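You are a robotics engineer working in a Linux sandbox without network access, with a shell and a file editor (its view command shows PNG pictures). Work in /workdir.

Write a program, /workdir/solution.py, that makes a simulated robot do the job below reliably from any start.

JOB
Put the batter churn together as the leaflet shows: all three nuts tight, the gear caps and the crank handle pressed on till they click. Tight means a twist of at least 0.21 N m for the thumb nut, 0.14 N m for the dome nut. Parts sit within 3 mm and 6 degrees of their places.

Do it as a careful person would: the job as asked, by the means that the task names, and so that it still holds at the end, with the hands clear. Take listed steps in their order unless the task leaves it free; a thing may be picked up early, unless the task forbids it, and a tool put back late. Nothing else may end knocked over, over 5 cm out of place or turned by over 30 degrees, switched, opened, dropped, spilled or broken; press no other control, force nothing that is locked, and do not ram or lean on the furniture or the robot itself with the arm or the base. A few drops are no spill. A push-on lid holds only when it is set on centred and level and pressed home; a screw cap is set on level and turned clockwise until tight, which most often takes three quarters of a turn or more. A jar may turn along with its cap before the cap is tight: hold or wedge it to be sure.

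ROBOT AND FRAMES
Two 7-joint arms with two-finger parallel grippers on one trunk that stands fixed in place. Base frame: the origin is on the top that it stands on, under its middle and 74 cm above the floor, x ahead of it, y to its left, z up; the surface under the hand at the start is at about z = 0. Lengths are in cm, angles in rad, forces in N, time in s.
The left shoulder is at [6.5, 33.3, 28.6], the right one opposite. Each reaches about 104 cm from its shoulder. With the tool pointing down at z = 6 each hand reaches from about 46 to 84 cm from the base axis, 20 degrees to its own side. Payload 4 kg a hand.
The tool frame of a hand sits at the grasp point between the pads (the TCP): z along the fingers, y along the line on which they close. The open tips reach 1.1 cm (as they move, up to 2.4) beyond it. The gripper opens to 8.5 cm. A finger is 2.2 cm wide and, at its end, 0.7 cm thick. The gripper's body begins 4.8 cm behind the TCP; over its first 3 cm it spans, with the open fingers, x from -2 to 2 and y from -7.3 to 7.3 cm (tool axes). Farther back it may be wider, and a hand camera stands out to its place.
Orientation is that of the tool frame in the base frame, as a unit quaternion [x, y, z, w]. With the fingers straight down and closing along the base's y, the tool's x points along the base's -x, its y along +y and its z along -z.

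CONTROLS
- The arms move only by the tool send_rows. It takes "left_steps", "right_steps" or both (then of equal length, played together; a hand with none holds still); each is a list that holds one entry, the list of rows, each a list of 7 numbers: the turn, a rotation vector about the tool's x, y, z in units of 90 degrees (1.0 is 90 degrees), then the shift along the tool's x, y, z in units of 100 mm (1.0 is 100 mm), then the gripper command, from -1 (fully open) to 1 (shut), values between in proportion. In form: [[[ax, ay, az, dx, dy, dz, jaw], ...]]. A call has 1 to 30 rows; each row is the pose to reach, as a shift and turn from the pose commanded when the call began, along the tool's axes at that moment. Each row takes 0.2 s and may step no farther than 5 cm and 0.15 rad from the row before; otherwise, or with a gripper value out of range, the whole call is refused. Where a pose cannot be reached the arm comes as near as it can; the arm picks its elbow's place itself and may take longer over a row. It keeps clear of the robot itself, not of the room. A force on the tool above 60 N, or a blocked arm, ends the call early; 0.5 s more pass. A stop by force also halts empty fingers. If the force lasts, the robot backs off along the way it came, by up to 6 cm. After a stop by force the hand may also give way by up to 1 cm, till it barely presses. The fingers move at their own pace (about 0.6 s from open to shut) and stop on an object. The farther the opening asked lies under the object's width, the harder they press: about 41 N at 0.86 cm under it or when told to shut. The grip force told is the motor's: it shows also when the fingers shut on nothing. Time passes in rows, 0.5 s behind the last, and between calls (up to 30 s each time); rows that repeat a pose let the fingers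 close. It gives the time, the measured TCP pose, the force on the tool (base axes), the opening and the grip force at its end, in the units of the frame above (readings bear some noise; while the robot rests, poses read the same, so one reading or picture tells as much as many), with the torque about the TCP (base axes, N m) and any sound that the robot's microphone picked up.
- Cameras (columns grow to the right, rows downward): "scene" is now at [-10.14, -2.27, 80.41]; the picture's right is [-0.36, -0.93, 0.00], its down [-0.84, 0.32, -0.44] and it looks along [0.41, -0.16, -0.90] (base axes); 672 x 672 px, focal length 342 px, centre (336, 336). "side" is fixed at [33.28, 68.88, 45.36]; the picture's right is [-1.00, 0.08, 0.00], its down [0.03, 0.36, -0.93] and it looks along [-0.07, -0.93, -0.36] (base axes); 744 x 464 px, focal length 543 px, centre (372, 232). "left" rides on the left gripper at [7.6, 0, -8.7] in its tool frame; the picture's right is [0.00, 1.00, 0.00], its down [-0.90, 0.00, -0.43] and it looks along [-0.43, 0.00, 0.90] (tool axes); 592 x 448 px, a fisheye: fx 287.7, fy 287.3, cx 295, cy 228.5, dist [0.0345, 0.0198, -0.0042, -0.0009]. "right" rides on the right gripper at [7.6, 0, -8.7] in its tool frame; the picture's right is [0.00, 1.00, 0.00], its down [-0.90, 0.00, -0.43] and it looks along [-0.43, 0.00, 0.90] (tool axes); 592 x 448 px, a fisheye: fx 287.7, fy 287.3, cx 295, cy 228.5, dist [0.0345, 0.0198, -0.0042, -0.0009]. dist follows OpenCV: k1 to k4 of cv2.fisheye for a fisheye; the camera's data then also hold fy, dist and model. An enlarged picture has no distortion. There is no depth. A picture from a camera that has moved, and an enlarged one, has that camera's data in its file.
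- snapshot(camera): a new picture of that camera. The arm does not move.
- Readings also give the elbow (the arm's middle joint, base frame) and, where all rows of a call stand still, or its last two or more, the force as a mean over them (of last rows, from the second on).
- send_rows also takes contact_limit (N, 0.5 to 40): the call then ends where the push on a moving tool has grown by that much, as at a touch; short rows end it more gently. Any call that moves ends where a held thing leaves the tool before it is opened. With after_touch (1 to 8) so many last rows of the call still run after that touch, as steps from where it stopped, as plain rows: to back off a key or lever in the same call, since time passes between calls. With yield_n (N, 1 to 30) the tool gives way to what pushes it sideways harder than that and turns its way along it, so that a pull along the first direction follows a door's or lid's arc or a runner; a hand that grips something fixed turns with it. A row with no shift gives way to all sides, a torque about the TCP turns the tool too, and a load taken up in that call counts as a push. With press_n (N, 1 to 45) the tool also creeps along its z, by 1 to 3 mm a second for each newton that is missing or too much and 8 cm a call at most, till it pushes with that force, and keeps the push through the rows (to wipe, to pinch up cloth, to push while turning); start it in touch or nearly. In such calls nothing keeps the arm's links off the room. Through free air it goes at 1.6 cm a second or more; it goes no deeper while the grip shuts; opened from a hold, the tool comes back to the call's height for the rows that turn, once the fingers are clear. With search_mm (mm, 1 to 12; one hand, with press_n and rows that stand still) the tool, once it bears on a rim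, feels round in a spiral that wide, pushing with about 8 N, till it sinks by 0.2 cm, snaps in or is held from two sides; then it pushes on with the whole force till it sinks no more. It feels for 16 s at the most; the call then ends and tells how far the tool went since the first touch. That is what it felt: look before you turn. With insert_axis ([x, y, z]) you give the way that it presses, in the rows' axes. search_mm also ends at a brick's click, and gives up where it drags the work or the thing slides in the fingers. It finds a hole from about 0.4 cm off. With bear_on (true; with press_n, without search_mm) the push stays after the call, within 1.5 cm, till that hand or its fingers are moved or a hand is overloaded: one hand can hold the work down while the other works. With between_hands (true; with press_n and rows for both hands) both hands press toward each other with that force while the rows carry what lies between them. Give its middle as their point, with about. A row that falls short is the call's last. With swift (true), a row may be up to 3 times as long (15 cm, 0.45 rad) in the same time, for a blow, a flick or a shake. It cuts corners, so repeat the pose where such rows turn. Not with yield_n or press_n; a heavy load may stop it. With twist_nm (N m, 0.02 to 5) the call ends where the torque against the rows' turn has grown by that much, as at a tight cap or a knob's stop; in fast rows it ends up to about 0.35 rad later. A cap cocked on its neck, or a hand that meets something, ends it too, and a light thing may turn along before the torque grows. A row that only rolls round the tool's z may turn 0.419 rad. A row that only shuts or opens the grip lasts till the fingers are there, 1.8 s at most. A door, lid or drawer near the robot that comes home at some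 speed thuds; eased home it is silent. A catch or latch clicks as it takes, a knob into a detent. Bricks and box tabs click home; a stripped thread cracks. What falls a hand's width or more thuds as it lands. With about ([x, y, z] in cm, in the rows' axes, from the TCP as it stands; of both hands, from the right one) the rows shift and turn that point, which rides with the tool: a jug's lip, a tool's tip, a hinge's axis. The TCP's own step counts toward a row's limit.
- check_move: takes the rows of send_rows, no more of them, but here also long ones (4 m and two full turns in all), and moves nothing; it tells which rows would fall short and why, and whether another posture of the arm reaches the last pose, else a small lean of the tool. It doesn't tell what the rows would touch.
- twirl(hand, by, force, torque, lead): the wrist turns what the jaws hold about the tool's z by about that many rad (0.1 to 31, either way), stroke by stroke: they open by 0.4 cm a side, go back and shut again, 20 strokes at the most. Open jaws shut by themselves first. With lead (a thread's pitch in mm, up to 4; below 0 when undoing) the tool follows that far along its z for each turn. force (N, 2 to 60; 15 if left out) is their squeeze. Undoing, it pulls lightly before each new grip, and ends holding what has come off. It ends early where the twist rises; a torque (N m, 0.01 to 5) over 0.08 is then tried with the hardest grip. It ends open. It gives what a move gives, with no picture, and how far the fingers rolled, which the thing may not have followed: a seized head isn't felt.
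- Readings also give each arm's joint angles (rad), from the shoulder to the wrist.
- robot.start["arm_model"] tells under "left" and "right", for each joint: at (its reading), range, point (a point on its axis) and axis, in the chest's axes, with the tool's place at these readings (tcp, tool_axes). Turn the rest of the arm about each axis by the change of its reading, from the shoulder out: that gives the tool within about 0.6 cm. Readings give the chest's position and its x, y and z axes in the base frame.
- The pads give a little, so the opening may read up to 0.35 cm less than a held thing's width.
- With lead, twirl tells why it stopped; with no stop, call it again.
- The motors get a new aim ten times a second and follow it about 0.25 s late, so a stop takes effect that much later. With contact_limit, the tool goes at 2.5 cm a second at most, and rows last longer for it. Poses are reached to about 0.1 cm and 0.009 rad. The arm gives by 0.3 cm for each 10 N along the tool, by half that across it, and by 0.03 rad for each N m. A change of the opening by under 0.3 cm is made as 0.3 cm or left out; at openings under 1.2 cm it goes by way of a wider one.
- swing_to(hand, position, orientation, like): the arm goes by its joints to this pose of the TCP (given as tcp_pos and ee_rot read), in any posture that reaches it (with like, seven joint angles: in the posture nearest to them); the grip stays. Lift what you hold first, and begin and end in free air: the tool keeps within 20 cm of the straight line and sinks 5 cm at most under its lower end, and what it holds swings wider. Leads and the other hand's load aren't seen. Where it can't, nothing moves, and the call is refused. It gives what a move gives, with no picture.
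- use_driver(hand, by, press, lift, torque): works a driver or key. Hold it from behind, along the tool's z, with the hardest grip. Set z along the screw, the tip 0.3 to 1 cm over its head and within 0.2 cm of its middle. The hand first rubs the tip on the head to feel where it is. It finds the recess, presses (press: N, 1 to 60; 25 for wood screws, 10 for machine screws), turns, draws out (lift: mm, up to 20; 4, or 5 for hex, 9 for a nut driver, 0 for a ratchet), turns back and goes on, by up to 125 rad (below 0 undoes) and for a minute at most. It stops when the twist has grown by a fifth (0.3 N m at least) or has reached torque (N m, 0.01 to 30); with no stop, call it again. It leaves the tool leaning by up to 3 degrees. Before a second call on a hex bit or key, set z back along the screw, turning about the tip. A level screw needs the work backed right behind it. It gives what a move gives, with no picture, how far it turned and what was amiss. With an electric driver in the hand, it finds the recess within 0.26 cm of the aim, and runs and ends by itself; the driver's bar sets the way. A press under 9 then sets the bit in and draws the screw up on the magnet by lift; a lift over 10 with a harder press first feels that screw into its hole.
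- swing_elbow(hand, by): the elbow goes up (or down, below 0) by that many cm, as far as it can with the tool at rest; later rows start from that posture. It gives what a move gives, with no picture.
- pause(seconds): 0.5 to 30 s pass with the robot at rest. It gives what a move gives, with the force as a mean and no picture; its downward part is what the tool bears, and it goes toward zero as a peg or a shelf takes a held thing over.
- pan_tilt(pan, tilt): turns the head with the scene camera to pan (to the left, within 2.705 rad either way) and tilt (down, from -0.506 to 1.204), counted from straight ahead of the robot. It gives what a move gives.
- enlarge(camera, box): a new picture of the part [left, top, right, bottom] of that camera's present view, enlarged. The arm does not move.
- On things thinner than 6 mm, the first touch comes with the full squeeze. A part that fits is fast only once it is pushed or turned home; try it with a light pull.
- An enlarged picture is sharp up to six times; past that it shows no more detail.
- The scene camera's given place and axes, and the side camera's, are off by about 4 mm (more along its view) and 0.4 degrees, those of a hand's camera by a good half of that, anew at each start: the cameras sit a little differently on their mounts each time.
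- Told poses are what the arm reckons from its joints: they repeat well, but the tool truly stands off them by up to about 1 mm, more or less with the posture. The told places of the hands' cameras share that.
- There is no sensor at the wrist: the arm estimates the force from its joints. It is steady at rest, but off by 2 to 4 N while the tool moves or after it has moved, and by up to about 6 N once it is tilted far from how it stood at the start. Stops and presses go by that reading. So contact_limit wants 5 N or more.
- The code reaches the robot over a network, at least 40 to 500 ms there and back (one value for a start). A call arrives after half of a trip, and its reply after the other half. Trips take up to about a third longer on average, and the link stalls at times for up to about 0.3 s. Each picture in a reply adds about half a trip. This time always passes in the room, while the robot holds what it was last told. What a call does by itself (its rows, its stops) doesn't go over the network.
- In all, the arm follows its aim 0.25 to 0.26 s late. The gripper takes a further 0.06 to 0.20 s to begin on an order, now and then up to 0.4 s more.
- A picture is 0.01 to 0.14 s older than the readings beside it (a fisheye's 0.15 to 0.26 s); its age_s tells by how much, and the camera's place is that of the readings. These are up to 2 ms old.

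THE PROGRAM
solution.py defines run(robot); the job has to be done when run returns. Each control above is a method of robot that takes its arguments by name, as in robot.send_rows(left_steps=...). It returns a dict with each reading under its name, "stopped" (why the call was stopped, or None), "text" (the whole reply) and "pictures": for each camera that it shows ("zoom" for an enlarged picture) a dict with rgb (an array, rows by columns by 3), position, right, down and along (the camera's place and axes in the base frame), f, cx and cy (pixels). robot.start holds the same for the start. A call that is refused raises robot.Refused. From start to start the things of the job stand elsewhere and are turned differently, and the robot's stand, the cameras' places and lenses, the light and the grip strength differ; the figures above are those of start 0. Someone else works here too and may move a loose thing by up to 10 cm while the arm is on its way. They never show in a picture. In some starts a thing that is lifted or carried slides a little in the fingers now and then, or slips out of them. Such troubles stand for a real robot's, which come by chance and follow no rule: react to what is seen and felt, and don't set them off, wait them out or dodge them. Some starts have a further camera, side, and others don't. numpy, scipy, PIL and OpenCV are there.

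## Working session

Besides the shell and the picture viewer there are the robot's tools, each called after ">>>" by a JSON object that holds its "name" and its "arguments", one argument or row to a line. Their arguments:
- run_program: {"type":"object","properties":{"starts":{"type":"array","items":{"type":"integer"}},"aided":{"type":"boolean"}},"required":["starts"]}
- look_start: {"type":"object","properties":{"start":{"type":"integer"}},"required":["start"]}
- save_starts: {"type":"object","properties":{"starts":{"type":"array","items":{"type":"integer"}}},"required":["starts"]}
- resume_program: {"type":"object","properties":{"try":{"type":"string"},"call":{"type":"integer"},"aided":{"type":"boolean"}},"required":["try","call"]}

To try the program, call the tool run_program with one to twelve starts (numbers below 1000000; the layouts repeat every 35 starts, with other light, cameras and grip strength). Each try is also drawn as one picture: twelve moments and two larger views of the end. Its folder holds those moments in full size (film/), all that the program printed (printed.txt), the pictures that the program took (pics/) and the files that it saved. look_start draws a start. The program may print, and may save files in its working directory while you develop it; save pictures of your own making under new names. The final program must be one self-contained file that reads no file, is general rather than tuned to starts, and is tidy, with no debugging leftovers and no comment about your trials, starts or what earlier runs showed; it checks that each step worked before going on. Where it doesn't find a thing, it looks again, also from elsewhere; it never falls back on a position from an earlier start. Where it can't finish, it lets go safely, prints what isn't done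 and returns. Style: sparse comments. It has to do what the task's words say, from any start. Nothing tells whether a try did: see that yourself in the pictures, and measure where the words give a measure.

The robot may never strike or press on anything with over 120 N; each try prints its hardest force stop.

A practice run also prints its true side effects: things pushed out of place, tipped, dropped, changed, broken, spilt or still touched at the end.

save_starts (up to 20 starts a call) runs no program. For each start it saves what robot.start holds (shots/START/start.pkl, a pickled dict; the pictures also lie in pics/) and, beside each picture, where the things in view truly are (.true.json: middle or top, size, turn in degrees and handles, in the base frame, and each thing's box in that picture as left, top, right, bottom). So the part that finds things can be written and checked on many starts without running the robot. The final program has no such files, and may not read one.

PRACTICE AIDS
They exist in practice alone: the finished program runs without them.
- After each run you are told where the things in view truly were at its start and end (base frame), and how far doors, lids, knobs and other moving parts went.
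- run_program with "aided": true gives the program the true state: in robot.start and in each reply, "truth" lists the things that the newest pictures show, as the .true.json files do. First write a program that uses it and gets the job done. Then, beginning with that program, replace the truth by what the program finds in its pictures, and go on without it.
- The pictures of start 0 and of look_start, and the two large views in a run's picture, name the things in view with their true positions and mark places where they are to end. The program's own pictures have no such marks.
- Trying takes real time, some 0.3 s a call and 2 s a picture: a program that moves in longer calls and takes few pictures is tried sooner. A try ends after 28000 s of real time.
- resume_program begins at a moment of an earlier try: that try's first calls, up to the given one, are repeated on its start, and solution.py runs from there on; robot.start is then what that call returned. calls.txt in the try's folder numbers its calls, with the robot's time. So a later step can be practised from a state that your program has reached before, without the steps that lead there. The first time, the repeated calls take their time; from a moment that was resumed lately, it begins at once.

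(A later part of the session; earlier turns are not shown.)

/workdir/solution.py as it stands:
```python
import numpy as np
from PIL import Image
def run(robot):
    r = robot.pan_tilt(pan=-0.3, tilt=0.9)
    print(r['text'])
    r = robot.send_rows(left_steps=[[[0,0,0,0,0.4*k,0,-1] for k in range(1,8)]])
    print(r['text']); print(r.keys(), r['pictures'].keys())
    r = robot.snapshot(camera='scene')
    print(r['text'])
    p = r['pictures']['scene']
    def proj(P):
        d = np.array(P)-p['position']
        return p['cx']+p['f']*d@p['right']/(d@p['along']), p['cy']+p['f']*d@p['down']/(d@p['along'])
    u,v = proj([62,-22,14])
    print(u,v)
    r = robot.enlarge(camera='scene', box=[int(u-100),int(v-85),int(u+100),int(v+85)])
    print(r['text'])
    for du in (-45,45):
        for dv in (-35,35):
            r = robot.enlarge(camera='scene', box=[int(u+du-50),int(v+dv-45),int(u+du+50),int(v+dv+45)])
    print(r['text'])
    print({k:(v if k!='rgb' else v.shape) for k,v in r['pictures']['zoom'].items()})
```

```bash
mkdir -p /workdir/src; cd /workdir; cat > src/x_lib.py <<'E'
import numpy as np, cv2, pickle
from scipy.spatial.transform import Rotation as Rot
def down(yaw):
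    # yaw: heading of tool x axis
    c,s=np.cos(yaw),np.sin(yaw)
    return np.array([[c,s,0],[s,-c,0],[0,0,-1.]])
class B:
    def __init__(s,robot):
        s.r=robot; s.last=robot.start; s.jaw={'left':-1,'right':-1}
    def pose(s,h):
        return np.array(s.last[h+'_tcp_pos']), Rot.from_quat(s.last[h+'_ee_rot']).as_matrix()
    def go(s,h,p,R=None,jaw=None,**kw):
        for it in range(3):
            p0,R0=s.pose(h)
            if R is None: R=R0
            if jaw is not None: s.jaw[h]=jaw
            d=R0.T@(np.array(p)-p0); w=Rot.from_matrix(R0.T@R).as_rotvec()
            n=int(max(np.linalg.norm(d)/3.5,np.linalg.norm(w)/0.14))+1
            rows=[[*(w*k/n/(np.pi/2)),*(d*k/n/10),s.jaw[h]] for k in range(1,n+1)]
            s.last=s.r.send_rows(**{h+'_steps':[[list(map(float,r)) for r in rows[:30]]]},**kw)
            if n<=30: break
        if s.last['stopped']: print('stopped',s.last['stopped'])
        return s.last
    def snap(s,c):
        return s.r.snapshot(camera=c)['pictures'][c]
    def zoom(s,c,P,half,pic=None):
        pic=pic or s.snap(c)
        u,v=proj(pic,np.array([P],float))[0]
        return s.r.enlarge(camera=c,box=[int(u-half),int(v-half),int(u+half),int(v+half)])['pictures']['zoom']
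def proj(p,P):
    d=P-p['position']; x,y,z=d@p['right'],d@p['down'],d@p['along']
    if p.get('model')=='fisheye':
        r=np.hypot(x,y)+1e-12; t=np.arctan2(r,z); k=p['dist']
        td=t*(1+k[0]*t**2+k[1]*t**4+k[2]*t**6+k[3]*t**8)
        return np.stack([p['cx']+p['f']*td*x/r,p['cy']+p['fy']*td*y/r],-1)
    return np.stack([p['cx']+p['f']*x/z,p['cy']+p.get('fy',p['f'])*y/z],-1)
def look_pose(P,dist,yaw,elev):
    # tool pose so that the camera looks at P from dist, camera axis elev below horizontal
    a=np.arctan2(0.4286,0.9035)
    R=down(yaw)@Rot.from_rotvec([0,a-(np.pi/2-elev),0]).as_matrix()
    ax=R@np.array([-np.sin(a),0,np.cos(a)])
    return np.array(P)-ax*dist-R@np.array([7.6,0,-8.7]),R
E
cat src/x_lib.py > solution.py; cat >> solution.py <<'E'
def run(robot):
    b=B(robot)
    def see(h,P,dist,yaw,elev,zs):
        p,R=look_pose(P,dist,np.radians(yaw),np.radians(elev))
        b.go(h,p,R)
        pic=b.snap(h)
        print(np.round(p,1),b.last[h+'_tcp_pos'],b.last[h+'_joint angles'])
        for Q,half in zs:
            z=b.zoom(h,Q,half,pic)
        print({k:(v if k!='rgb' else v.shape) for k,v in z.items()})
    b.go('left',[37,25,34])
    see('right',[27,-54,1],27,180,90,[([25.5,-46,1],50),([31,-48,1],50),([31,-57,1],50),([23,-57,1],50),([25,-65,1],60)])
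    see('right',[27,-54,1],28,180,55,[([25.5,-46,1],50),([31,-48,1],50),([31,-57,2],50),([23,-57,1],50),([25,-65,1],60)])
    see('right',[44,-50,4],30,180,55,[([44.5,-56,5],70),([44,-42,3],70)])
    see('right',[44,-50,4],33,180,90,[([44.5,-56,10],50),([44,-42,3],70)])
    see('right',[43,-24,2],30,180,90,[([43.2,-28,2],70),([44,-14,2],70)])
    b.go('right',[35,-50,35])
    see('left',[18.4,11.5,4],30,180,90,[([18.4,11.5,4],70),([12,8,4],60),([25,15,4],60)])
    see('left',[26.6,-16.4,4],40,180,90,[([28,-6,12],50)])
    see('left',[26.6,-12,6],35,180,55,[([28,-6,10],50)])
    see('left',[46,12.8,4],35,180,55,[([46,12.8,4],100)])
E
```

```text
(no output)
```

>>> {"name": "run_program", "arguments": {
  "starts": [0]
}}

```text
start 0: the program ran to its end; ended at 45 s after 42 calls; force stops 0; side effects: none; picture: runs/003_start0/film.png
truly, at the start (base frame, cm): churn foot middle [26.6, -16.4, 6.3], turned 82.0 degrees; steel mixing bowl middle [46.1, 12.8, 3.8], turned -68.0 degrees; churn bridge middle [18.4, 11.5, 4.1], turned -150.0 degrees; wire beater middle [44.0, -14.0, 1.8], turned 98.0 degrees; bowl wiper middle [44.5, -54.1, 5.3], turned -88.0 degrees; small gear middle [26.2, -43.6, 1.3], turned -105.0 degrees; wire beater middle [43.2, -28.0, 1.8], turned 133.0 degrees; bowl wiper middle [44.7, -59.6, 5.3], turned -88.0 degrees; small gear middle [24.7, -49.0, 1.3], turned -105.0 degrees; large gear middle [31.3, -56.8, 2.7], turned -105.0 degrees; crank arm middle [26.8, -64.9, 1.7], turned -105.0 degrees; gear cap middle [31.3, -44.9, 1.1], turned -105.0 degrees; thumb nut middle [23.3, -54.4, 1.0], turned -105.0 degrees; gear cap middle [30.0, -49.8, 1.1], turned -105.0 degrees; thumb nut middle [21.8, -60.0, 1.0],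 turned -105.0 degrees; crank handle middle [20.4, -65.5, 2.2], turned -105.0 degrees
truly, at the end (base frame, cm): churn foot middle [26.6, -16.4, 6.3], turned 82.0 degrees; steel mixing bowl middle [46.1, 12.8, 3.8], turned -68.0 degrees; churn bridge middle [18.4, 11.5, 4.1], turned -150.0 degrees; wire beater middle [44.0, -14.0, 1.8], turned 98.0 degrees; bowl wiper middle [44.5, -54.1, 5.3], turned -88.0 degrees; small gear middle [26.2, -43.6, 1.3], turned -105.0 degrees; wire beater middle [43.2, -28.0, 1.8], turned 133.0 degrees; bowl wiper middle [44.7, -59.6, 5.3], turned -88.0 degrees; small gear middle [24.7, -49.0, 1.3], turned -105.0 degrees; large gear middle [31.3, -56.8, 2.7], turned -105.0 degrees; crank arm middle [26.8, -64.9, 1.7], turned -105.0 degrees; gear cap middle [31.3, -44.9, 1.1], turned -105.0 degrees; thumb nut middle [23.3, -54.4, 1.0], turned -105.0 degrees; gear cap middle [30.0, -49.8, 1.1], turned -105.0 degrees; thumb nut middle [21.8, -60.0, 1.0], turned -105.0 degrees; crank handle middle [20.4, -65.5, 2.2], turned -105.0 degrees
y': 375.1, 'age_s': 0.219, 'rgb': (592, 592, 3)}
[ 35.7 -50.   21.3] [35.63, -50.02, 21.27] [-0.234, 0.101, 0.417, 2.112, -0.199, 0.808, -2.374]
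{'position': array([ 26.65, -49.87,  28.56]), 'right': array([0.0069, 1.    , 0.0024]), 'down': array([ 0.8175, -0.0071,  0.5759]), 'along': array([ 0.5759, -0.002 , -0.8175]), 'f': 1102.4, 'cx': -8.1, 'cy': 319.7, 'age_s': 0.224, 'rgb': (592, 592, 3)}
[ 47.1 -50.   25.9] [47.13, -49.97, 25.82] [-0.103, 0.696, 0.403, 1.141, -0.054, 1.751, -2.669]
{'position': array([ 43.99, -49.83,  36.97]), 'right': array([-1.9e-03,  1.0e+00, -3.0e-04]), 'down': array([ 1.    ,  0.0019, -0.0036]), 'along': array([-3.6e-03, -3.0e-04, -1.0e+00]), 'f': 1114.4, 'cx': 20.5, 'cy': 293.6, 'age_s': 0.215, 'rgb': (592, 592, 3)}
[ 46.1 -24.   20.9] [46.25, -24.06, 21.0] [0.511, 0.709, 0.641, 1.36, -0.361, 1.649, -2.986]
{'position': array([ 43.07, -23.97,  32.09]), 'right': array([-0.0022,  1.    ,  0.0053]), 'down': array([ 1.0e+00,  2.2e-03, -7.0e-04]), 'along': array([-7.0e-04,  5.3e-03, -1.0e+00]), 'f': 1060.9, 'cx': -74.1, 'cy': 259.3, 'age_s': 0.23, 'rgb': (592, 592, 3)}
[21.5 11.5 22.9] [21.51, 11.47, 22.91] [0.864, 0.253, 0.274, 1.951, -0.311, 1.339, 2.69]
{'position': array([18.45, 11.51, 34.04]), 'right': array([0.0024, 1.    , 0.0034]), 'down': array([ 1.0e+00, -2.4e-03, -2.0e-04]), 'along': array([-2.0e-04,  3.4e-03, -1.0e+00]), 'f': 1297.8, 'cx': 136.3, 'cy': -7.2, 'age_s': 0.246, 'rgb': (592, 592, 3)}
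[ 29.7 -16.4  32.9] [29.82, -16.28, 33.01] [0.986, 0.81, 0.201, 0.658, -0.504, 1.96, 2.19]
{'position': array([ 26.79, -16.2 ,  44.14]), 'right': array([ 0.0022,  1.    , -0.002 ]), 'down': array([ 1.0e+00, -2.2e-03, -7.0e-04]), 'along': array([-7.e-04, -2.e-03, -1.e+00]), 'f': 1517.8, 'cx': -207.0, 'cy': 240.2, 'age_s': 0.251, 'rgb': (592, 592, 3)}
[ 15.5 -12.   27.4] [15.59, -12.07, 27.4] [1.696, 0.377, 0.326, 1.527, 0.051, 1.223, 1.723]
{'position': array([  6.71, -12.12,  34.72]), 'right': array([-0.0069,  1.    , -0.002 ]), 'down': array([0.8198, 0.0069, 0.5727]), 'along': array([ 0.5727,  0.0023, -0.8198]), 'f': 1600.3, 'cx': -11.7, 'cy': 125.7, 'age_s': 0.229, 'rgb': (592, 592, 3)}
[34.9 12.8 25.4] [34.84, 12.76, 25.33] [1.189, 0.075, 0.524, 1.99, 0.08, 0.956, 2.436]
{'position': array([25.91, 12.73, 32.62]), 'right': array([0.0043, 1.    , 0.0036]), 'down': array([ 0.8192, -0.0056,  0.5735]), 'along': array([ 5.735e-01,  5.000e-04, -8.192e-01]), 'f': 789.2, 'cx': 295.8, 'cy': 297.4, 'age_s': 0.244, 'rgb': (592, 592, 3)}
```

```bash
cd /workdir; cat > mont.py <<'E'
import sys,glob
from PIL import Image,ImageDraw
def mont(fs,cols,w,out='/workdir/pics/m.png'):
    ims=[Image.open(f).convert('RGB') for f in fs]
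    ims=[m.resize((w,int(m.height*w/m.width)),Image.LANCZOS) for m in ims]
    h=max(m.height for m in ims)
    W=Image.new('RGB',(w*cols,h*((len(ims)+cols-1)//cols)))
    for i,m in enumerate(ims):
        ImageDraw.Draw(m).text((3,3),fs[i].split('/')[-1],fill=(255,255,0))
        W.paste(m,(w*(i%cols),h*(i//cols)))
    W.save(out)
if __name__=='__main__':
    mont(sys.argv[3:],int(sys.argv[1]),int(sys.argv[2]))
E
ls runs/003_start0/pics/*.png | xargs -n1 basename | tr '\n' ' '; f=($(ls runs/003_start0/pics/*zoom.png)); python3 mont.py 4 444 ${f[@]:0:12}; cp pics/m.png pics/m1.png;  python3 mont.py 4 444 ${f[@]:12:12}
```

```text
000_left.png 000_right.png 000_scene.png 000_side.png 004_right.png 005_zoom.png 006_zoom.png 007_zoom.png 008_zoom.png 009_zoom.png 012_right.png 013_zoom.png 014_zoom.png 015_zoom.png 016_zoom.png 017_zoom.png 020_right.png 021_zoom.png 022_zoom.png 024_right.png 025_zoom.png 026_zoom.png 029_right.png 030_zoom.png 031_zoom.png 035_left.png 036_zoom.png 037_zoom.png 038_zoom.png 041_left.png 042_zoom.png 044_left.png 045_zoom.png 048_left.png 049_zoom.png 
```

View /workdir/pics/m1.png

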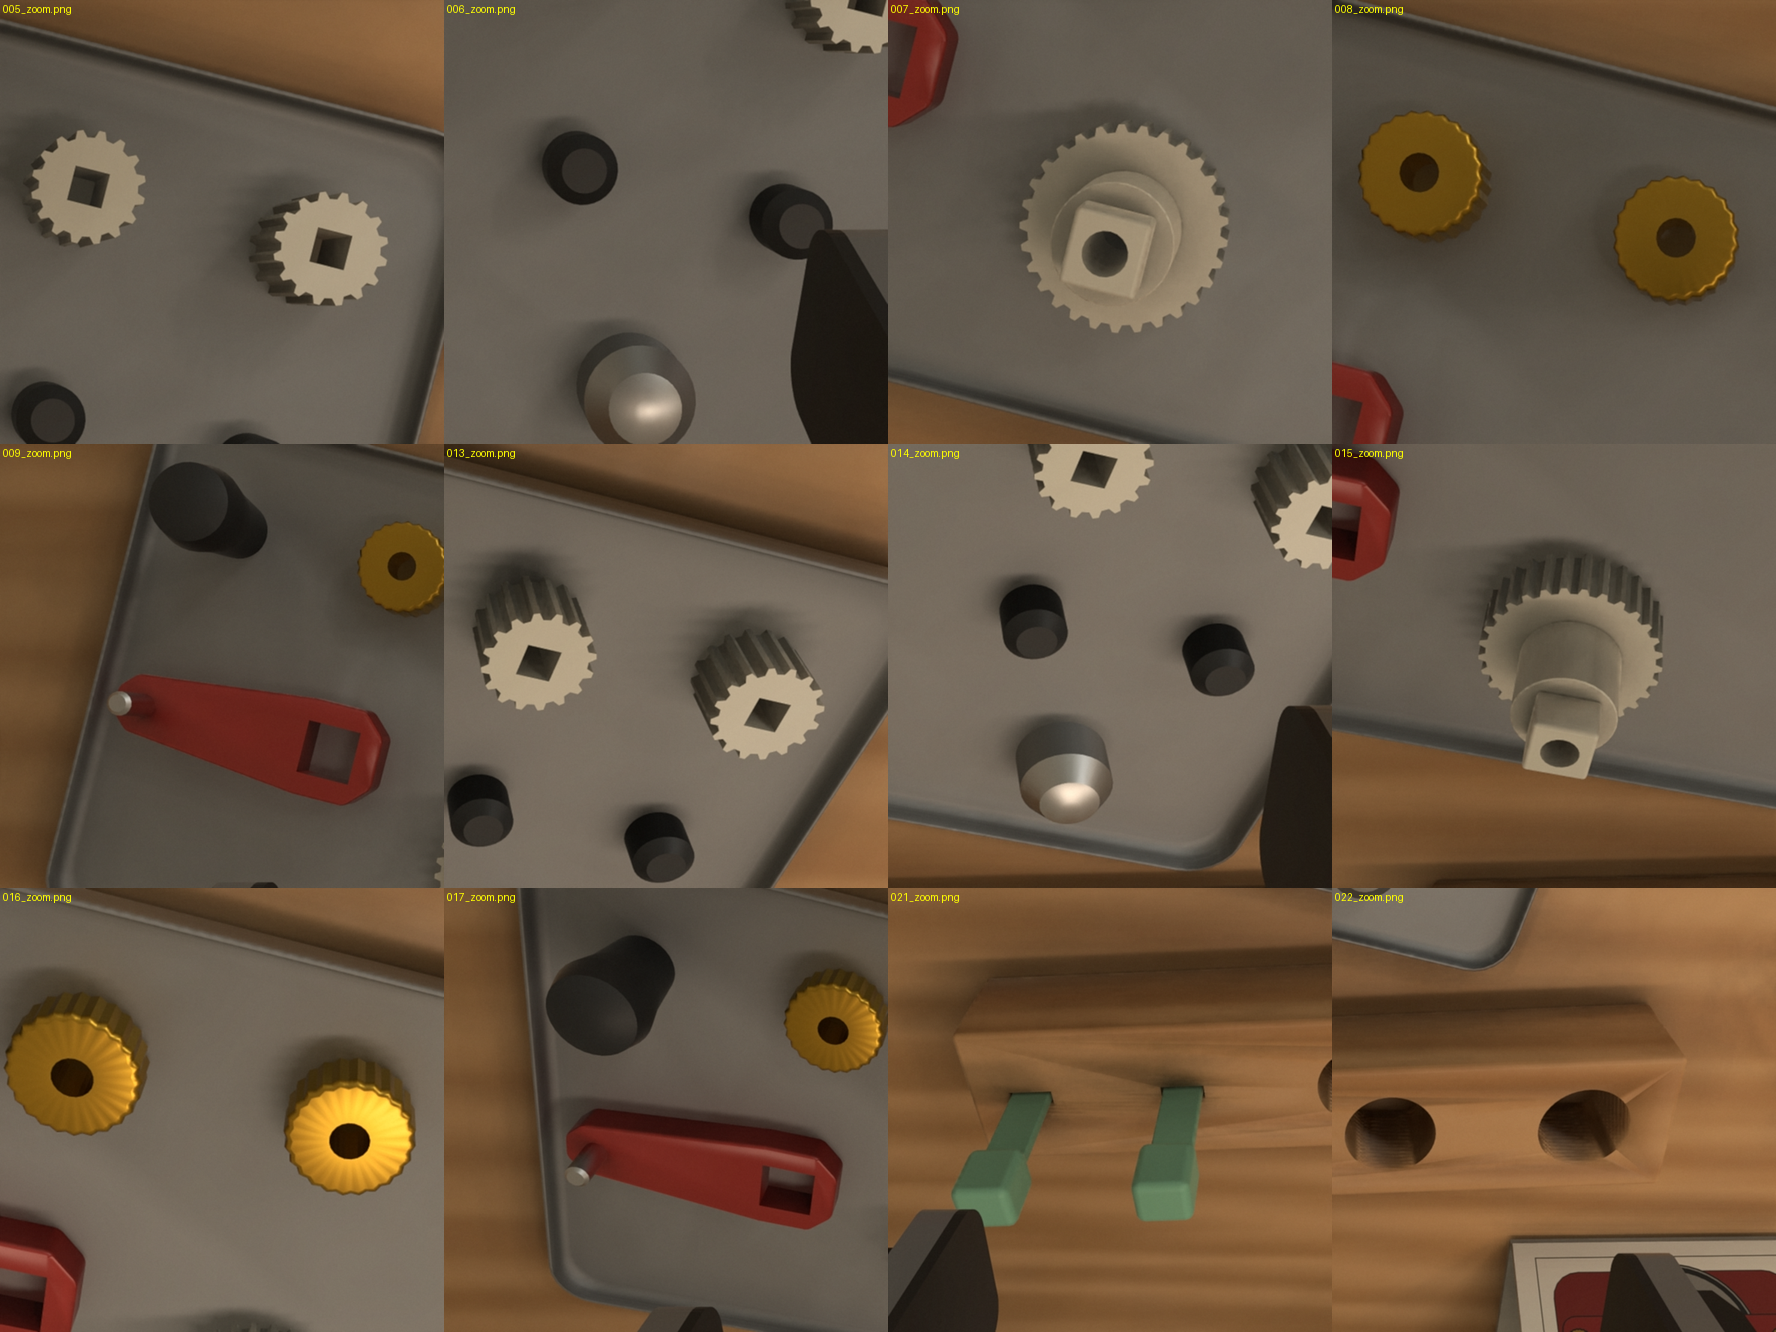

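View /workdir/pics/m.png

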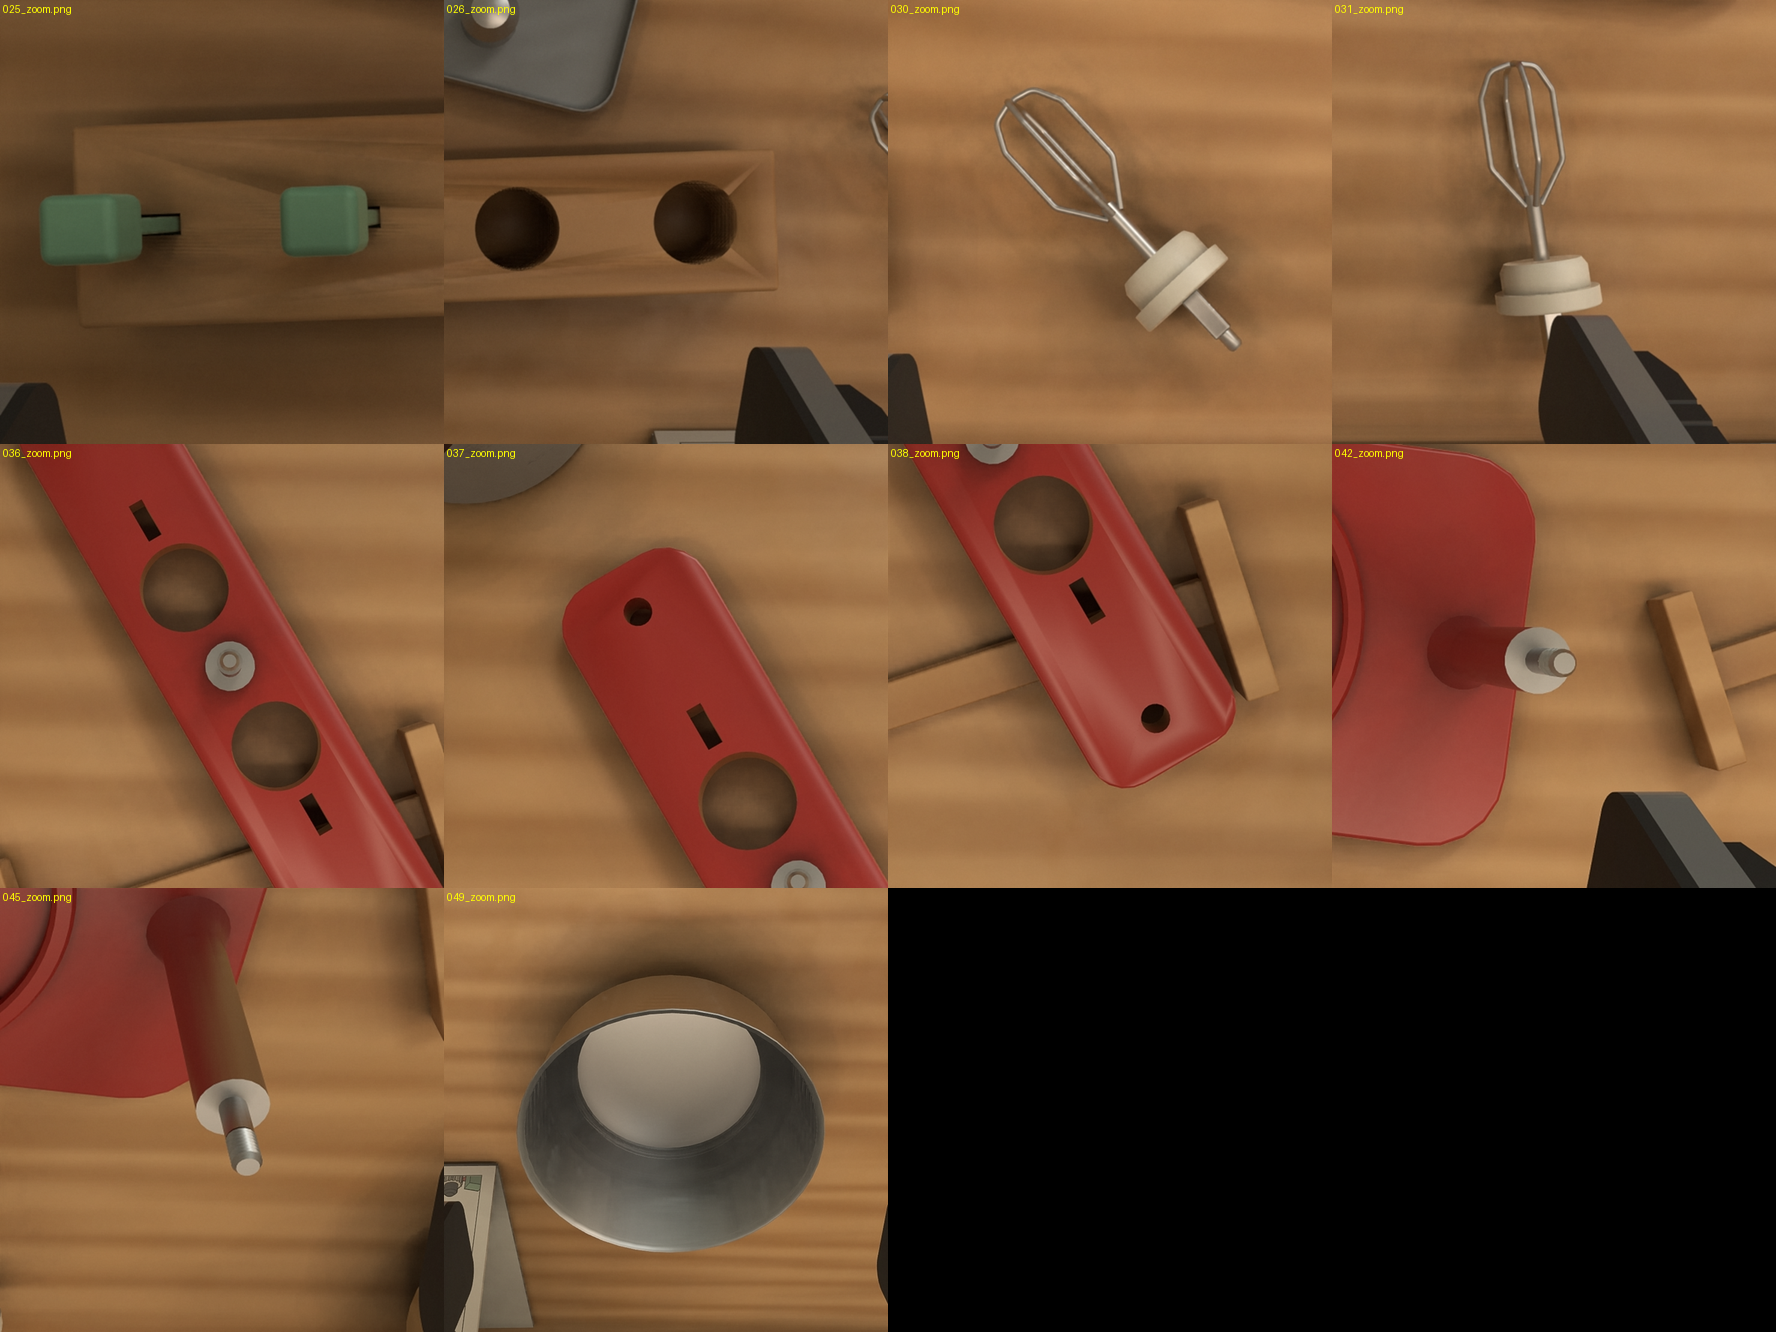

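View /workdir/runs/003_start0/film.png

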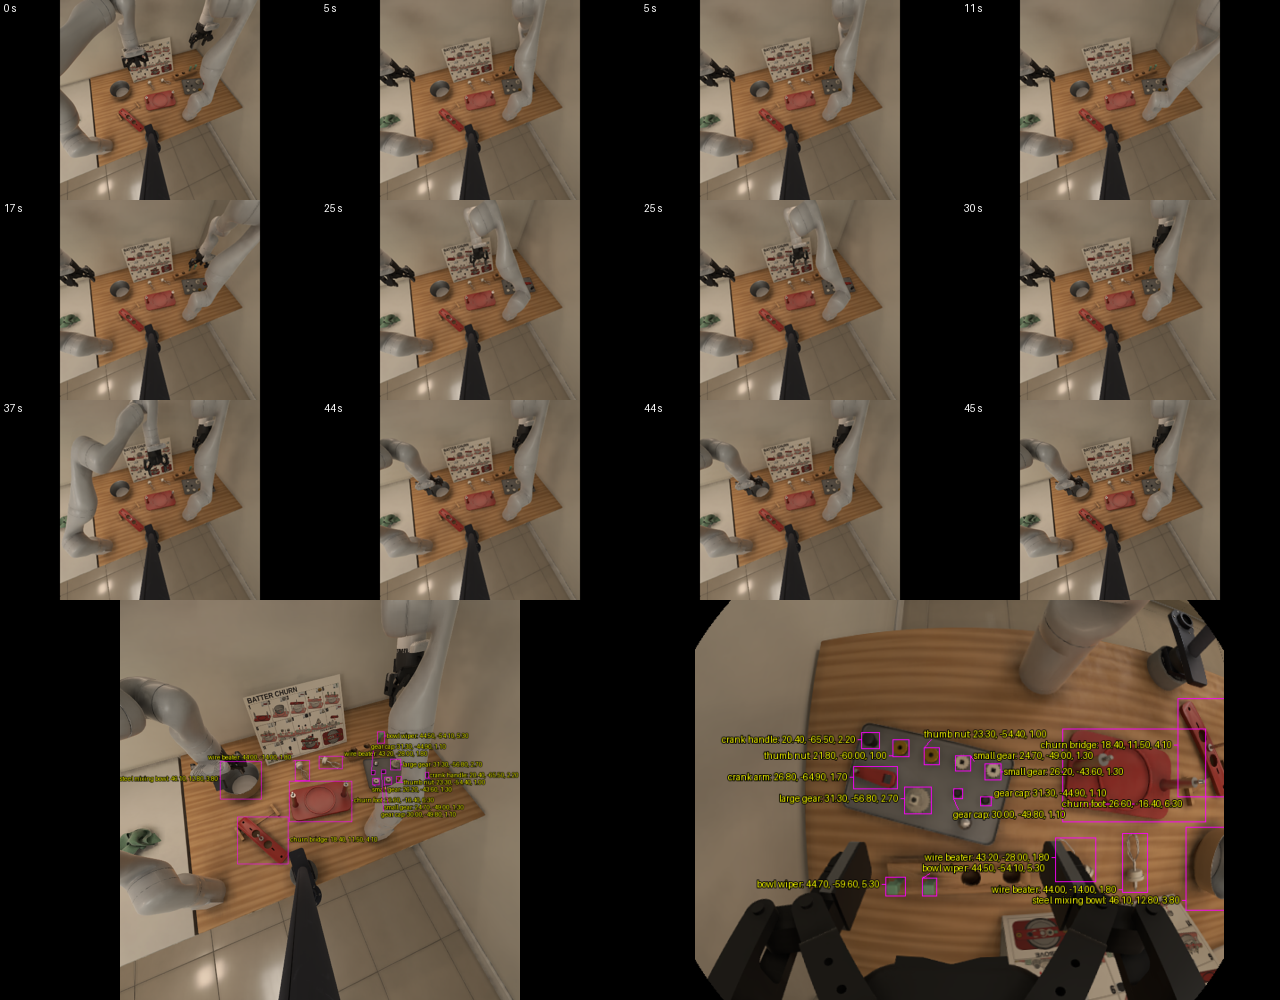

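```bash
cd /workdir; ls runs/003_start0/film; python3 mont.py 4 420 $(for i in 2 4 7 12 13 14 16 19; do echo shots/$i/pics/000_side.png; done); ls shots/*/pics/000_side.png | wc -l
```

```text
00_0s.png
01_5s.png
02_5s.png
03_11s.png
04_17s.png
05_25s.png
06_25s.png
07_30s.png
08_37s.png
09_44s.png
10_44s.png
11_45s.png
20
```

View /workdir/pics/m.png

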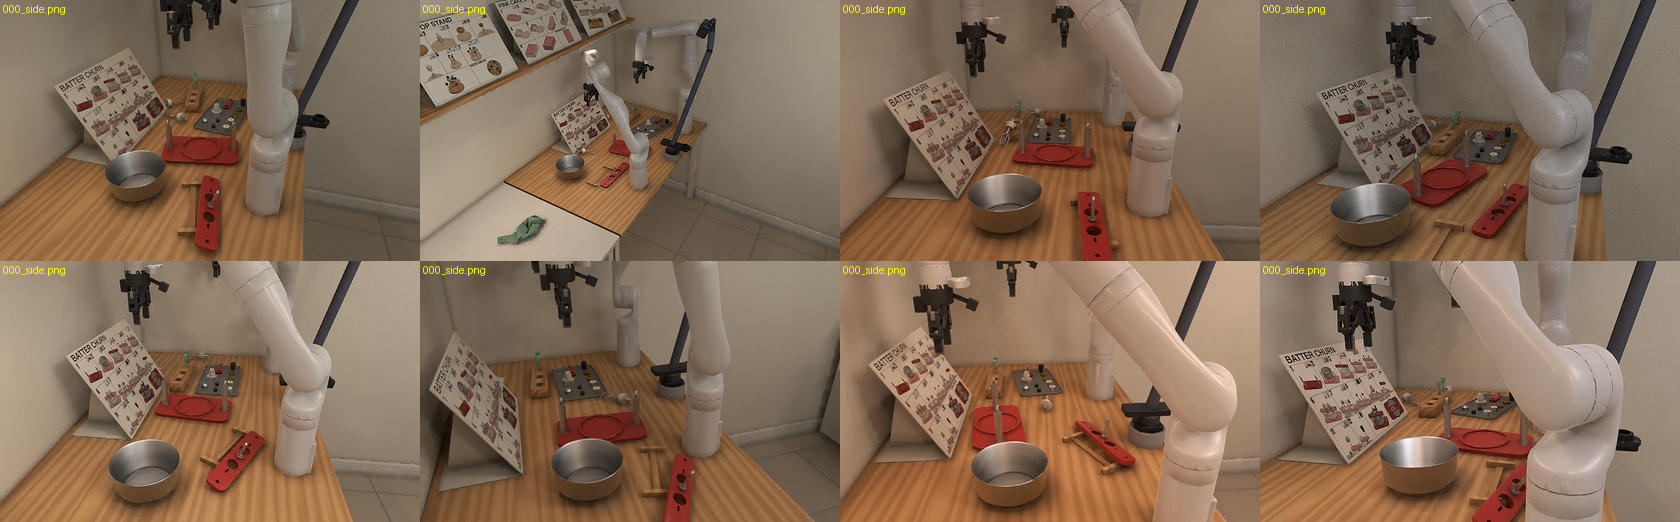

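```bash
cd /workdir; cat > src/x_lib.py <<'E'
import numpy as np, cv2, pickle, time, os
from scipy.spatial.transform import Rotation as Rot
LOG=open('log.txt','w')
def log(*a): print(*a,file=LOG,flush=True)
def down(yaw):
    c,s=np.cos(yaw),np.sin(yaw)
    return np.array([[c,s,0],[s,-c,0],[0,0,-1.]])
class B:
    def __init__(s,robot):
        s.r=robot; s.last=robot.start; s.jaw={'left':-1,'right':-1}; s.cmd={h:s.pose(h) for h in s.jaw}; s.rec=[]
    def pose(s,h):
        return np.array(s.last[h+'_tcp_pos']), Rot.from_quat(s.last[h+'_ee_rot']).as_matrix()
    def go(s,h,p=None,R=None,jaw=None,hold=0,step=3.5,**kw):
        p0,R0=s.cmd[h]
        if R is None: R=R0
        if p is None: p=p0
        p=np.array(p,float)
        if jaw is not None: s.jaw[h]=jaw
        d=R0.T@(p-p0); w=Rot.from_matrix(R0.T@R).as_rotvec()
        n=int(max(np.linalg.norm(d)/step,np.linalg.norm(w)/0.14))+1
        rows=[[*(w*k/n/(np.pi/2)),*(d*k/n/10),s.jaw[h]] for k in list(range(1,n+1))+[n]*hold]
        s.last=s.r.send_rows(**{h+'_steps':[[list(map(float,r)) for r in rows[:30]]]},**kw)
        s.cmd[h]=(p,R)
        q,Q=s.pose(h)
        log(h,'t',s.last['time_s'],'to',np.round(p,2),'err',np.round(q-p,2),np.round(Rot.from_matrix(Q@R.T).as_rotvec(),3),'F',s.last[h+'_force'],'w',s.last[h+'_grip_width'],s.last[h+'_gripper_force'],s.last['stopped'] or '')
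        s.rec.append({k:v for k,v in s.last.items() if k!='pictures'})
        if s.last['stopped']: s.cmd[h]=s.pose(h)
        return s.last
    def snap(s,c):
        return s.r.snapshot(camera=c)['pictures'][c]
    def box(s,c,box):
        r=s.r.enlarge(camera=c,box=[int(x) for x in box]); z=r['pictures']['zoom']
        s.rec.append({**{k:v for k,v in r.items() if k!='pictures'},'cam':c,'pic':{k:v for k,v in z.items() if k!='rgb'}})
        return z
    def zoom(s,c,P,half):
        p,R=s.pose(c); a=np.arctan2(0.4286,0.9035)
        pic=dict(s.r.start['pictures'][c]); pic.update(position=p+R@[7.6,0,-8.7],right=R[:,1],down=R@[-np.cos(a),0,-np.sin(a)],along=R@[-np.sin(a),0,np.cos(a)])
        u,v=proj(pic,np.array([P],float))[0]
        return s.box(c,[max(0,u-half),max(0,v-half),min(592,u+half),min(448,v+half)])
    def save(s): pickle.dump(s.rec,open('rec.pkl','wb'))
def proj(p,P):
    d=P-p['position']; x,y,z=d@p['right'],d@p['down'],d@p['along']
    if p.get('model')=='fisheye':
        r=np.hypot(x,y)+1e-12; t=np.arctan2(r,z); k=p['dist']
        td=t*(1+k[0]*t**2+k[1]*t**4+k[2]*t**6+k[3]*t**8)
        return np.stack([p['cx']+p['f']*td*x/r,p['cy']+p['fy']*td*y/r],-1)
    return np.stack([p['cx']+p['f']*x/z,p['cy']+p.get('fy',p['f'])*y/z],-1)
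def look_pose(P,dist,yaw,elev):
    a=np.arctan2(0.4286,0.9035)
    R=down(yaw)@Rot.from_rotvec([0,a-(np.pi/2-elev),0]).as_matrix()
    ax=R@np.array([-np.sin(a),0,np.cos(a)])
    return np.array(P)-ax*dist-R@np.array([7.6,0,-8.7]),R
E
cat src/x_lib.py > solution.py; cat >> solution.py <<'E'
def run(robot):
    b=B(robot); log(os.getcwd(), os.path.exists('/workdir/src'), time.time())
    b.go('left',[37,25,34],down(np.pi))
    h='right'
    T=np.array([30,-16.4,22.])
    b.go(h,T,down(np.pi))
    b.go(h); b.go(h,hold=5)
    for d in [[.03,0,0],[.06,0,0],[.1,0,0],[.2,0,0],[.1,0,0],[0,0,0],[0,.05,0],[0,.1,0],[0,.2,0],[0,0,0],[0,0,-1],[0,0,-2],[0,0,-4],[0,0,0]]:
        b.go(h,T+d)
    log('corr')
    for k in range(4):
        q,Q=b.pose(h); p,R=b.cmd[h]
        b.go(h,p+T-q,down(np.pi)@Q.T@R); log('  res',np.round(b.pose(h)[0]-T,2))
    log(time.time())
    for j in [-.5,0,.5,.8,1,-1]:
        b.go(h,jaw=j); 
        if j in (0,1,-1): b.box(h,[150,200,440,448])
    log(time.time())
    for yaw in [180,140,90,30,-30,-70]:
        b.go(h,T,down(np.radians(yaw))); log(b.last['text'].split('right_joint')[1].split('chest')[0])
        b.box(h,[96,0,496,400])
        b.zoom(h,[28,-6,11],45); b.zoom(h,[25.1,-26.8,11],45)
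    log(time.time())
    r=robot.check_move(right_steps=[[[0,0,0,0,0,0.5,-1],[0,0,0,3,0,0.5,-1],[0,0,0,-6,0,0.5,-1]]]); log(r)
    b.save()
E
```

```text
(no output)
```

>>> {"name": "run_program", "arguments": {
  "starts": [0]
}}

```text
start 0: the program ran to its end; ended at 57 s after 56 calls; force stops 0; side effects: none; picture: runs/004_start0/film.png
truly, at the start (base frame, cm): churn foot middle [26.6, -16.4, 6.3], turned 82.0 degrees; steel mixing bowl middle [46.1, 12.8, 3.8], turned -68.0 degrees; churn bridge middle [18.4, 11.5, 4.1], turned -150.0 degrees; wire beater middle [44.0, -14.0, 1.8], turned 98.0 degrees; bowl wiper middle [44.5, -54.1, 5.3], turned -88.0 degrees; small gear middle [26.2, -43.6, 1.3], turned -105.0 degrees; wire beater middle [43.2, -28.0, 1.8], turned 133.0 degrees; bowl wiper middle [44.7, -59.6, 5.3], turned -88.0 degrees; small gear middle [24.7, -49.0, 1.3], turned -105.0 degrees; large gear middle [31.3, -56.8, 2.7], turned -105.0 degrees; crank arm middle [26.8, -64.9, 1.7], turned -105.0 degrees; gear cap middle [31.3, -44.9, 1.1], turned -105.0 degrees; thumb nut middle [23.3, -54.4, 1.0], turned -105.0 degrees; gear cap middle [30.0, -49.8, 1.1], turned -105.0 degrees; thumb nut middle [21.8, -60.0, 1.0], turned -105.0 degrees; crank handle middle [20.4, -65.5, 2.2], turned -105.0 degrees
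truly, at the end (base frame, cm): churn foot middle [26.6, -16.4, 6.3], turned 82.0 degrees; steel mixing bowl middle [46.1, 12.8, 3.8], turned -68.0 degrees; churn bridge middle [18.4, 11.5, 4.1], turned -150.0 degrees; wire beater middle [44.0, -14.0, 1.8], turned 98.0 degrees; bowl wiper middle [44.5, -54.1, 5.3], turned -88.0 degrees; small gear middle [26.2, -43.6, 1.3], turned -105.0 degrees; wire beater middle [43.2, -28.0, 1.8], turned 133.0 degrees; bowl wiper middle [44.7, -59.6, 5.3], turned -88.0 degrees; small gear middle [24.7, -49.0, 1.3], turned -105.0 degrees; large gear middle [31.3, -56.8, 2.7], turned -105.0 degrees; crank arm middle [26.8, -64.9, 1.7], turned -105.0 degrees; gear cap middle [31.3, -44.9, 1.1], turned -105.0 degrees; thumb nut middle [23.3, -54.4, 1.0], turned -105.0 degrees; gear cap middle [30.0, -49.8, 1.1], turned -105.0 degrees; thumb nut middle [21.8, -60.0, 1.0], turned -105.0 degrees; crank handle middle [20.4, -65.5, 2.2], turned -105.0 degrees
```

```bash
cd /workdir; cat runs/004*/log.txt
```

```text
/workdir/runs/004_start0 True 1798135630.5536203
left t 3.3 to [37. 25. 34.] err [ 0.03 -0.03  0.04] [0.    0.    0.002] F [-0.1, -1.3, -1.8] w 8.51 0.1 
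right t 8.6 to [ 30.  -16.4  22. ] err [ 0.04  0.05 -0.06] [-0.004  0.     0.002] F [-1.3, -0.2, -0.3] w 8.51 0.0 
right t 9.7 to [ 30.  -16.4  22. ] err [ 0.05  0.01 -0.04] [0.    0.    0.002] F [-1.3, -0.1, -0.3] w 8.51 0.1 
right t 11.7 to [ 30.  -16.4  22. ] err [ 0.05  0.01 -0.04] [-0.002  0.     0.002] F [-1.3, -0.1, -0.3] w 8.51 0.0 
right t 12.7 to [ 30.03 -16.4   22.  ] err [ 0.02  0.01 -0.04] [-0.002  0.     0.002] F [-1.3, -0.1, -0.2] w 8.51 0.1 
right t 13.7 to [ 30.06 -16.4   22.  ] err [-0.01  0.01 -0.04] [-0.002  0.     0.002] F [-1.3, -0.1, -0.2] w 8.51 0.1 
right t 14.8 to [ 30.1 -16.4  22. ] err [-0.05  0.01 -0.04] [-0.002  0.     0.002] F [-1.3, -0.1, -0.3] w 8.51 0.1 
right t 15.8 to [ 30.2 -16.4  22. ] err [-0.05 -0.03 -0.04] [-0.002  0.     0.002] F [-1.2, 0.0, -0.3] w 8.51 0.0 
right t 16.8 to [ 30.1 -16.4  22. ] err [ 0.05 -0.03 -0.04] [-0.002  0.     0.002] F [-1.2, 0.0, -0.3] w 8.51 0.1 
right t 17.8 to [ 30.  -16.4  22. ] err [ 0.01  0.03 -0.06] [-0.002  0.     0.002] F [-1.0, 0.3, -0.3] w 8.51 0.1 
right t 18.8 to [ 30.   -16.35  22.  ] err [ 0.02 -0.02 -0.06] [-0.002  0.     0.002] F [-1.1, 0.2, -0.3] w 8.51 0.0 
right t 19.9 to [ 30.  -16.3  22. ] err [ 0.1   0.02 -0.05] [-0.002  0.     0.002] F [-1.3, 0.5, -0.3] w 8.51 0.1 
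right t 20.9 to [ 30.  -16.2  22. ] err [ 0.    0.06 -0.05] [-0.002  0.     0.002] F [-1.4, 0.6, -0.4] w 8.51 0.0 
right t 21.9 to [ 30.  -16.4  22. ] err [ 0.02  0.02 -0.05] [0. 0. 0.] F [-1.0, 0.9, -0.3] w 8.51 0.0 
right t 22.9 to [ 30.  -16.4  21. ] err [ 0.05  0.   -0.03] [-0.002  0.002  0.002] F [-1.8, 0.6, -0.5] w 8.51 0.1 
right t 23.9 to [ 30.  -16.4  20. ] err [ 0.01 -0.01 -0.06] [0.    0.002 0.   ] F [-0.9, 1.0, -0.8] w 8.51 0.1 
right t 25.0 to [ 30.  -16.4  18. ] err [ 0.03 -0.02 -0.03] [-0.002  0.002  0.002] F [-1.0, 0.6, -0.2] w 8.51 0.1 
right t 26.2 to [ 30.  -16.4  22. ] err [-0.01 -0.01 -0.03] [-0.    -0.002  0.002] F [-1.4, 0.6, -0.4] w 8.51 0.0 
corr
right t 27.2 to [ 30.01 -16.39  22.03] err [-0.02 -0.02 -0.03] [-0.002 -0.002  0.004] F [-1.7, 0.5, -0.1] w 8.51 0.0 
  res [-0.01 -0.01  0.  ]
right t 28.2 to [ 30.02 -16.38  22.03] err [ 0.01  0.06 -0.04] [-0.004 -0.002 -0.002] F [-1.7, 0.8, -0.3] w 8.51 0.1 
  res [ 0.03  0.08 -0.01]
right t 29.3 to [ 29.99 -16.46  22.04] err [-0.02  0.05 -0.06] [-0.004 -0.002 -0.   ] F [-1.6, 0.9, -0.1] w 8.51 0.0 
  res [-0.03 -0.01 -0.02]
right t 30.3 to [ 30.02 -16.45  22.06] err [-0.04  0.04 -0.08] [-0.006 -0.002  0.002] F [-1.6, 0.9, -0.1] w 8.51 0.0 
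  res [-0.02 -0.01 -0.02]
1798135650.4816175
right t 31.7 to [ 30.02 -16.45  22.06] err [ 0.03  0.03 -0.03] [-0.006 -0.002  0.002] F [-2.0, 0.6, 0.0] w 6.38 0.1 
right t 33.1 to [ 30.02 -16.45  22.06] err [ 0.03  0.03 -0.03] [-0.006 -0.002  0.002] F [-2.0, 0.6, 0.1] w 4.22 0.0 
right t 34.9 to [ 30.02 -16.45  22.06] err [ 0.03  0.03 -0.03] [-0.006 -0.002  0.002] F [-2.0, 0.6, 0.0] w 2.13 0.1 
right t 36.1 to [ 30.02 -16.45  22.06] err [ 0.03  0.03 -0.03] [-0.006 -0.002  0.002] F [-1.9, 0.6, 0.0] w 0.84 0.0 
right t 37.5 to [ 30.02 -16.45  22.06] err [ 0.03  0.03 -0.03] [-0.006 -0.002  0.002] F [-2.0, 0.6, 0.0] w 0.0 29.0 
right t 39.6 to [ 30.02 -16.45  22.06] err [ 0.03  0.03 -0.04] [-0.006 -0.002  0.002] F [-1.9, 0.6, 0.0] w 8.47 0.1 
1798135658.7807515
right t 41.2 to [ 30.  -16.4  22. ] err [ 0.05 -0.02  0.02] [-0.002  0.     0.002] F [-1.9, 0.6, 0.0] w 8.47 0.0 
 angles: [1.684, 0.916, 2.039, 2.115, -0.785, 1.56, -2.55]
right_elbow: [3.71, 0.7, 53.69]
right joints allow a turn about the tool's z of: [0.873, -6.283]

right t 44.5 to [ 30.  -16.4  22. ] err [0.02 0.01 0.  ] [-0.003 -0.008 -0.004] F [-0.9, 1.6, -0.9] w 8.47 0.1 
 angles: [1.569, 1.117, 2.192, 2.119, -0.85, 1.784, -3.061]
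right_elbow: [7.6, 5.0, 46.59]
right joints allow a turn about the tool's z of: [0.175, -6.283]

right t 47.4 to [ 30.  -16.4  22. ] err [-0.02 -0.17 -0.09] [ 0.004 -0.004  0.646] F [-0.7, 1.5, 0.2] w 8.47 0.0 
 angles: [1.4, 1.312, 2.37, 2.122, -0.864, 2.047, -3.058]
right_elbow: [14.48, 6.93, 38.89]
right hand out of reach, approached as far as the arm can: row 3 (row 3: joint 6, 7 at its end (1 is at the shoulder); short by 0.2 cm and 0.14 rad)
right joints allow a turn about the tool's z of: [0.0, -6.283]

right t 49.9 to [ 30.  -16.4  22. ] err [-0.08 -0.26 -0.12] [ 0.002 -0.007  1.686] F [-0.7, 1.5, 0.0] w 8.47 0.1 
 angles: [1.398, 1.311, 2.372, 2.124, -0.862, 2.047, -3.061]
right_elbow: [14.6, 6.89, 39.0]
right hand out of reach, approached as far as the arm can: row 1 (row 1: joint 6, 7 at its end (1 is at the shoulder); short by 0.1 cm and 0.122 rad)
right joints allow a turn about the tool's z of: [0.0, -6.283]

right t 52.5 to [ 30.  -16.4  22. ] err [-0.08 -0.35 -0.09] [-2.000e-03 -8.000e-03  2.724e+00] F [-0.4, 1.5, 0.0] w 8.47 0.1 
 angles: [1.396, 1.311, 2.374, 2.126, -0.86, 2.047, -3.065]
right_elbow: [14.69, 6.9, 39.0]
right hand out of reach, approached as far as the arm can: row 1 (row 1: joint 6, 7 at its end (1 is at the shoulder); short by 0.1 cm and 0.122 rad)
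right joints allow a turn about the tool's z of: [0.0, -6.283]

right t 55.0 to [ 30.  -16.4  22. ] err [-0.13 -0.44 -0.09] [ 0.005  0.007 -2.861] F [-0.3, 1.5, 0.2] w 8.47 0.1 
 angles: [1.396, 1.309, 2.374, 2.128, -0.857, 2.046, -3.061]
right_elbow: [14.69, 6.9, 39.0]
right hand out of reach, approached as far as the arm can: row 1 (row 1: joint 6, 7 at its end (1 is at the shoulder); short by 0.1 cm and 0.14 rad)
right joints allow a turn about the tool's z of: [0.0, -6.283]

1798135682.5590568
{'stopped': None, 'text': 'right hand would fall short: row 2, 3 (row 2: joint 6, 7 at its end (1 is at the shoulder); short by 28.5 cm and 0.0 rad; another posture of the arm reaches the last pose)', 'right hand would fall short': 'row 2, 3 (row 2: joint 6, 7 at its end (1 is at the shoulder); short by 28.5 cm and 0.0 rad; another posture of the arm reaches the last pose)', 'pictures': {}}
```

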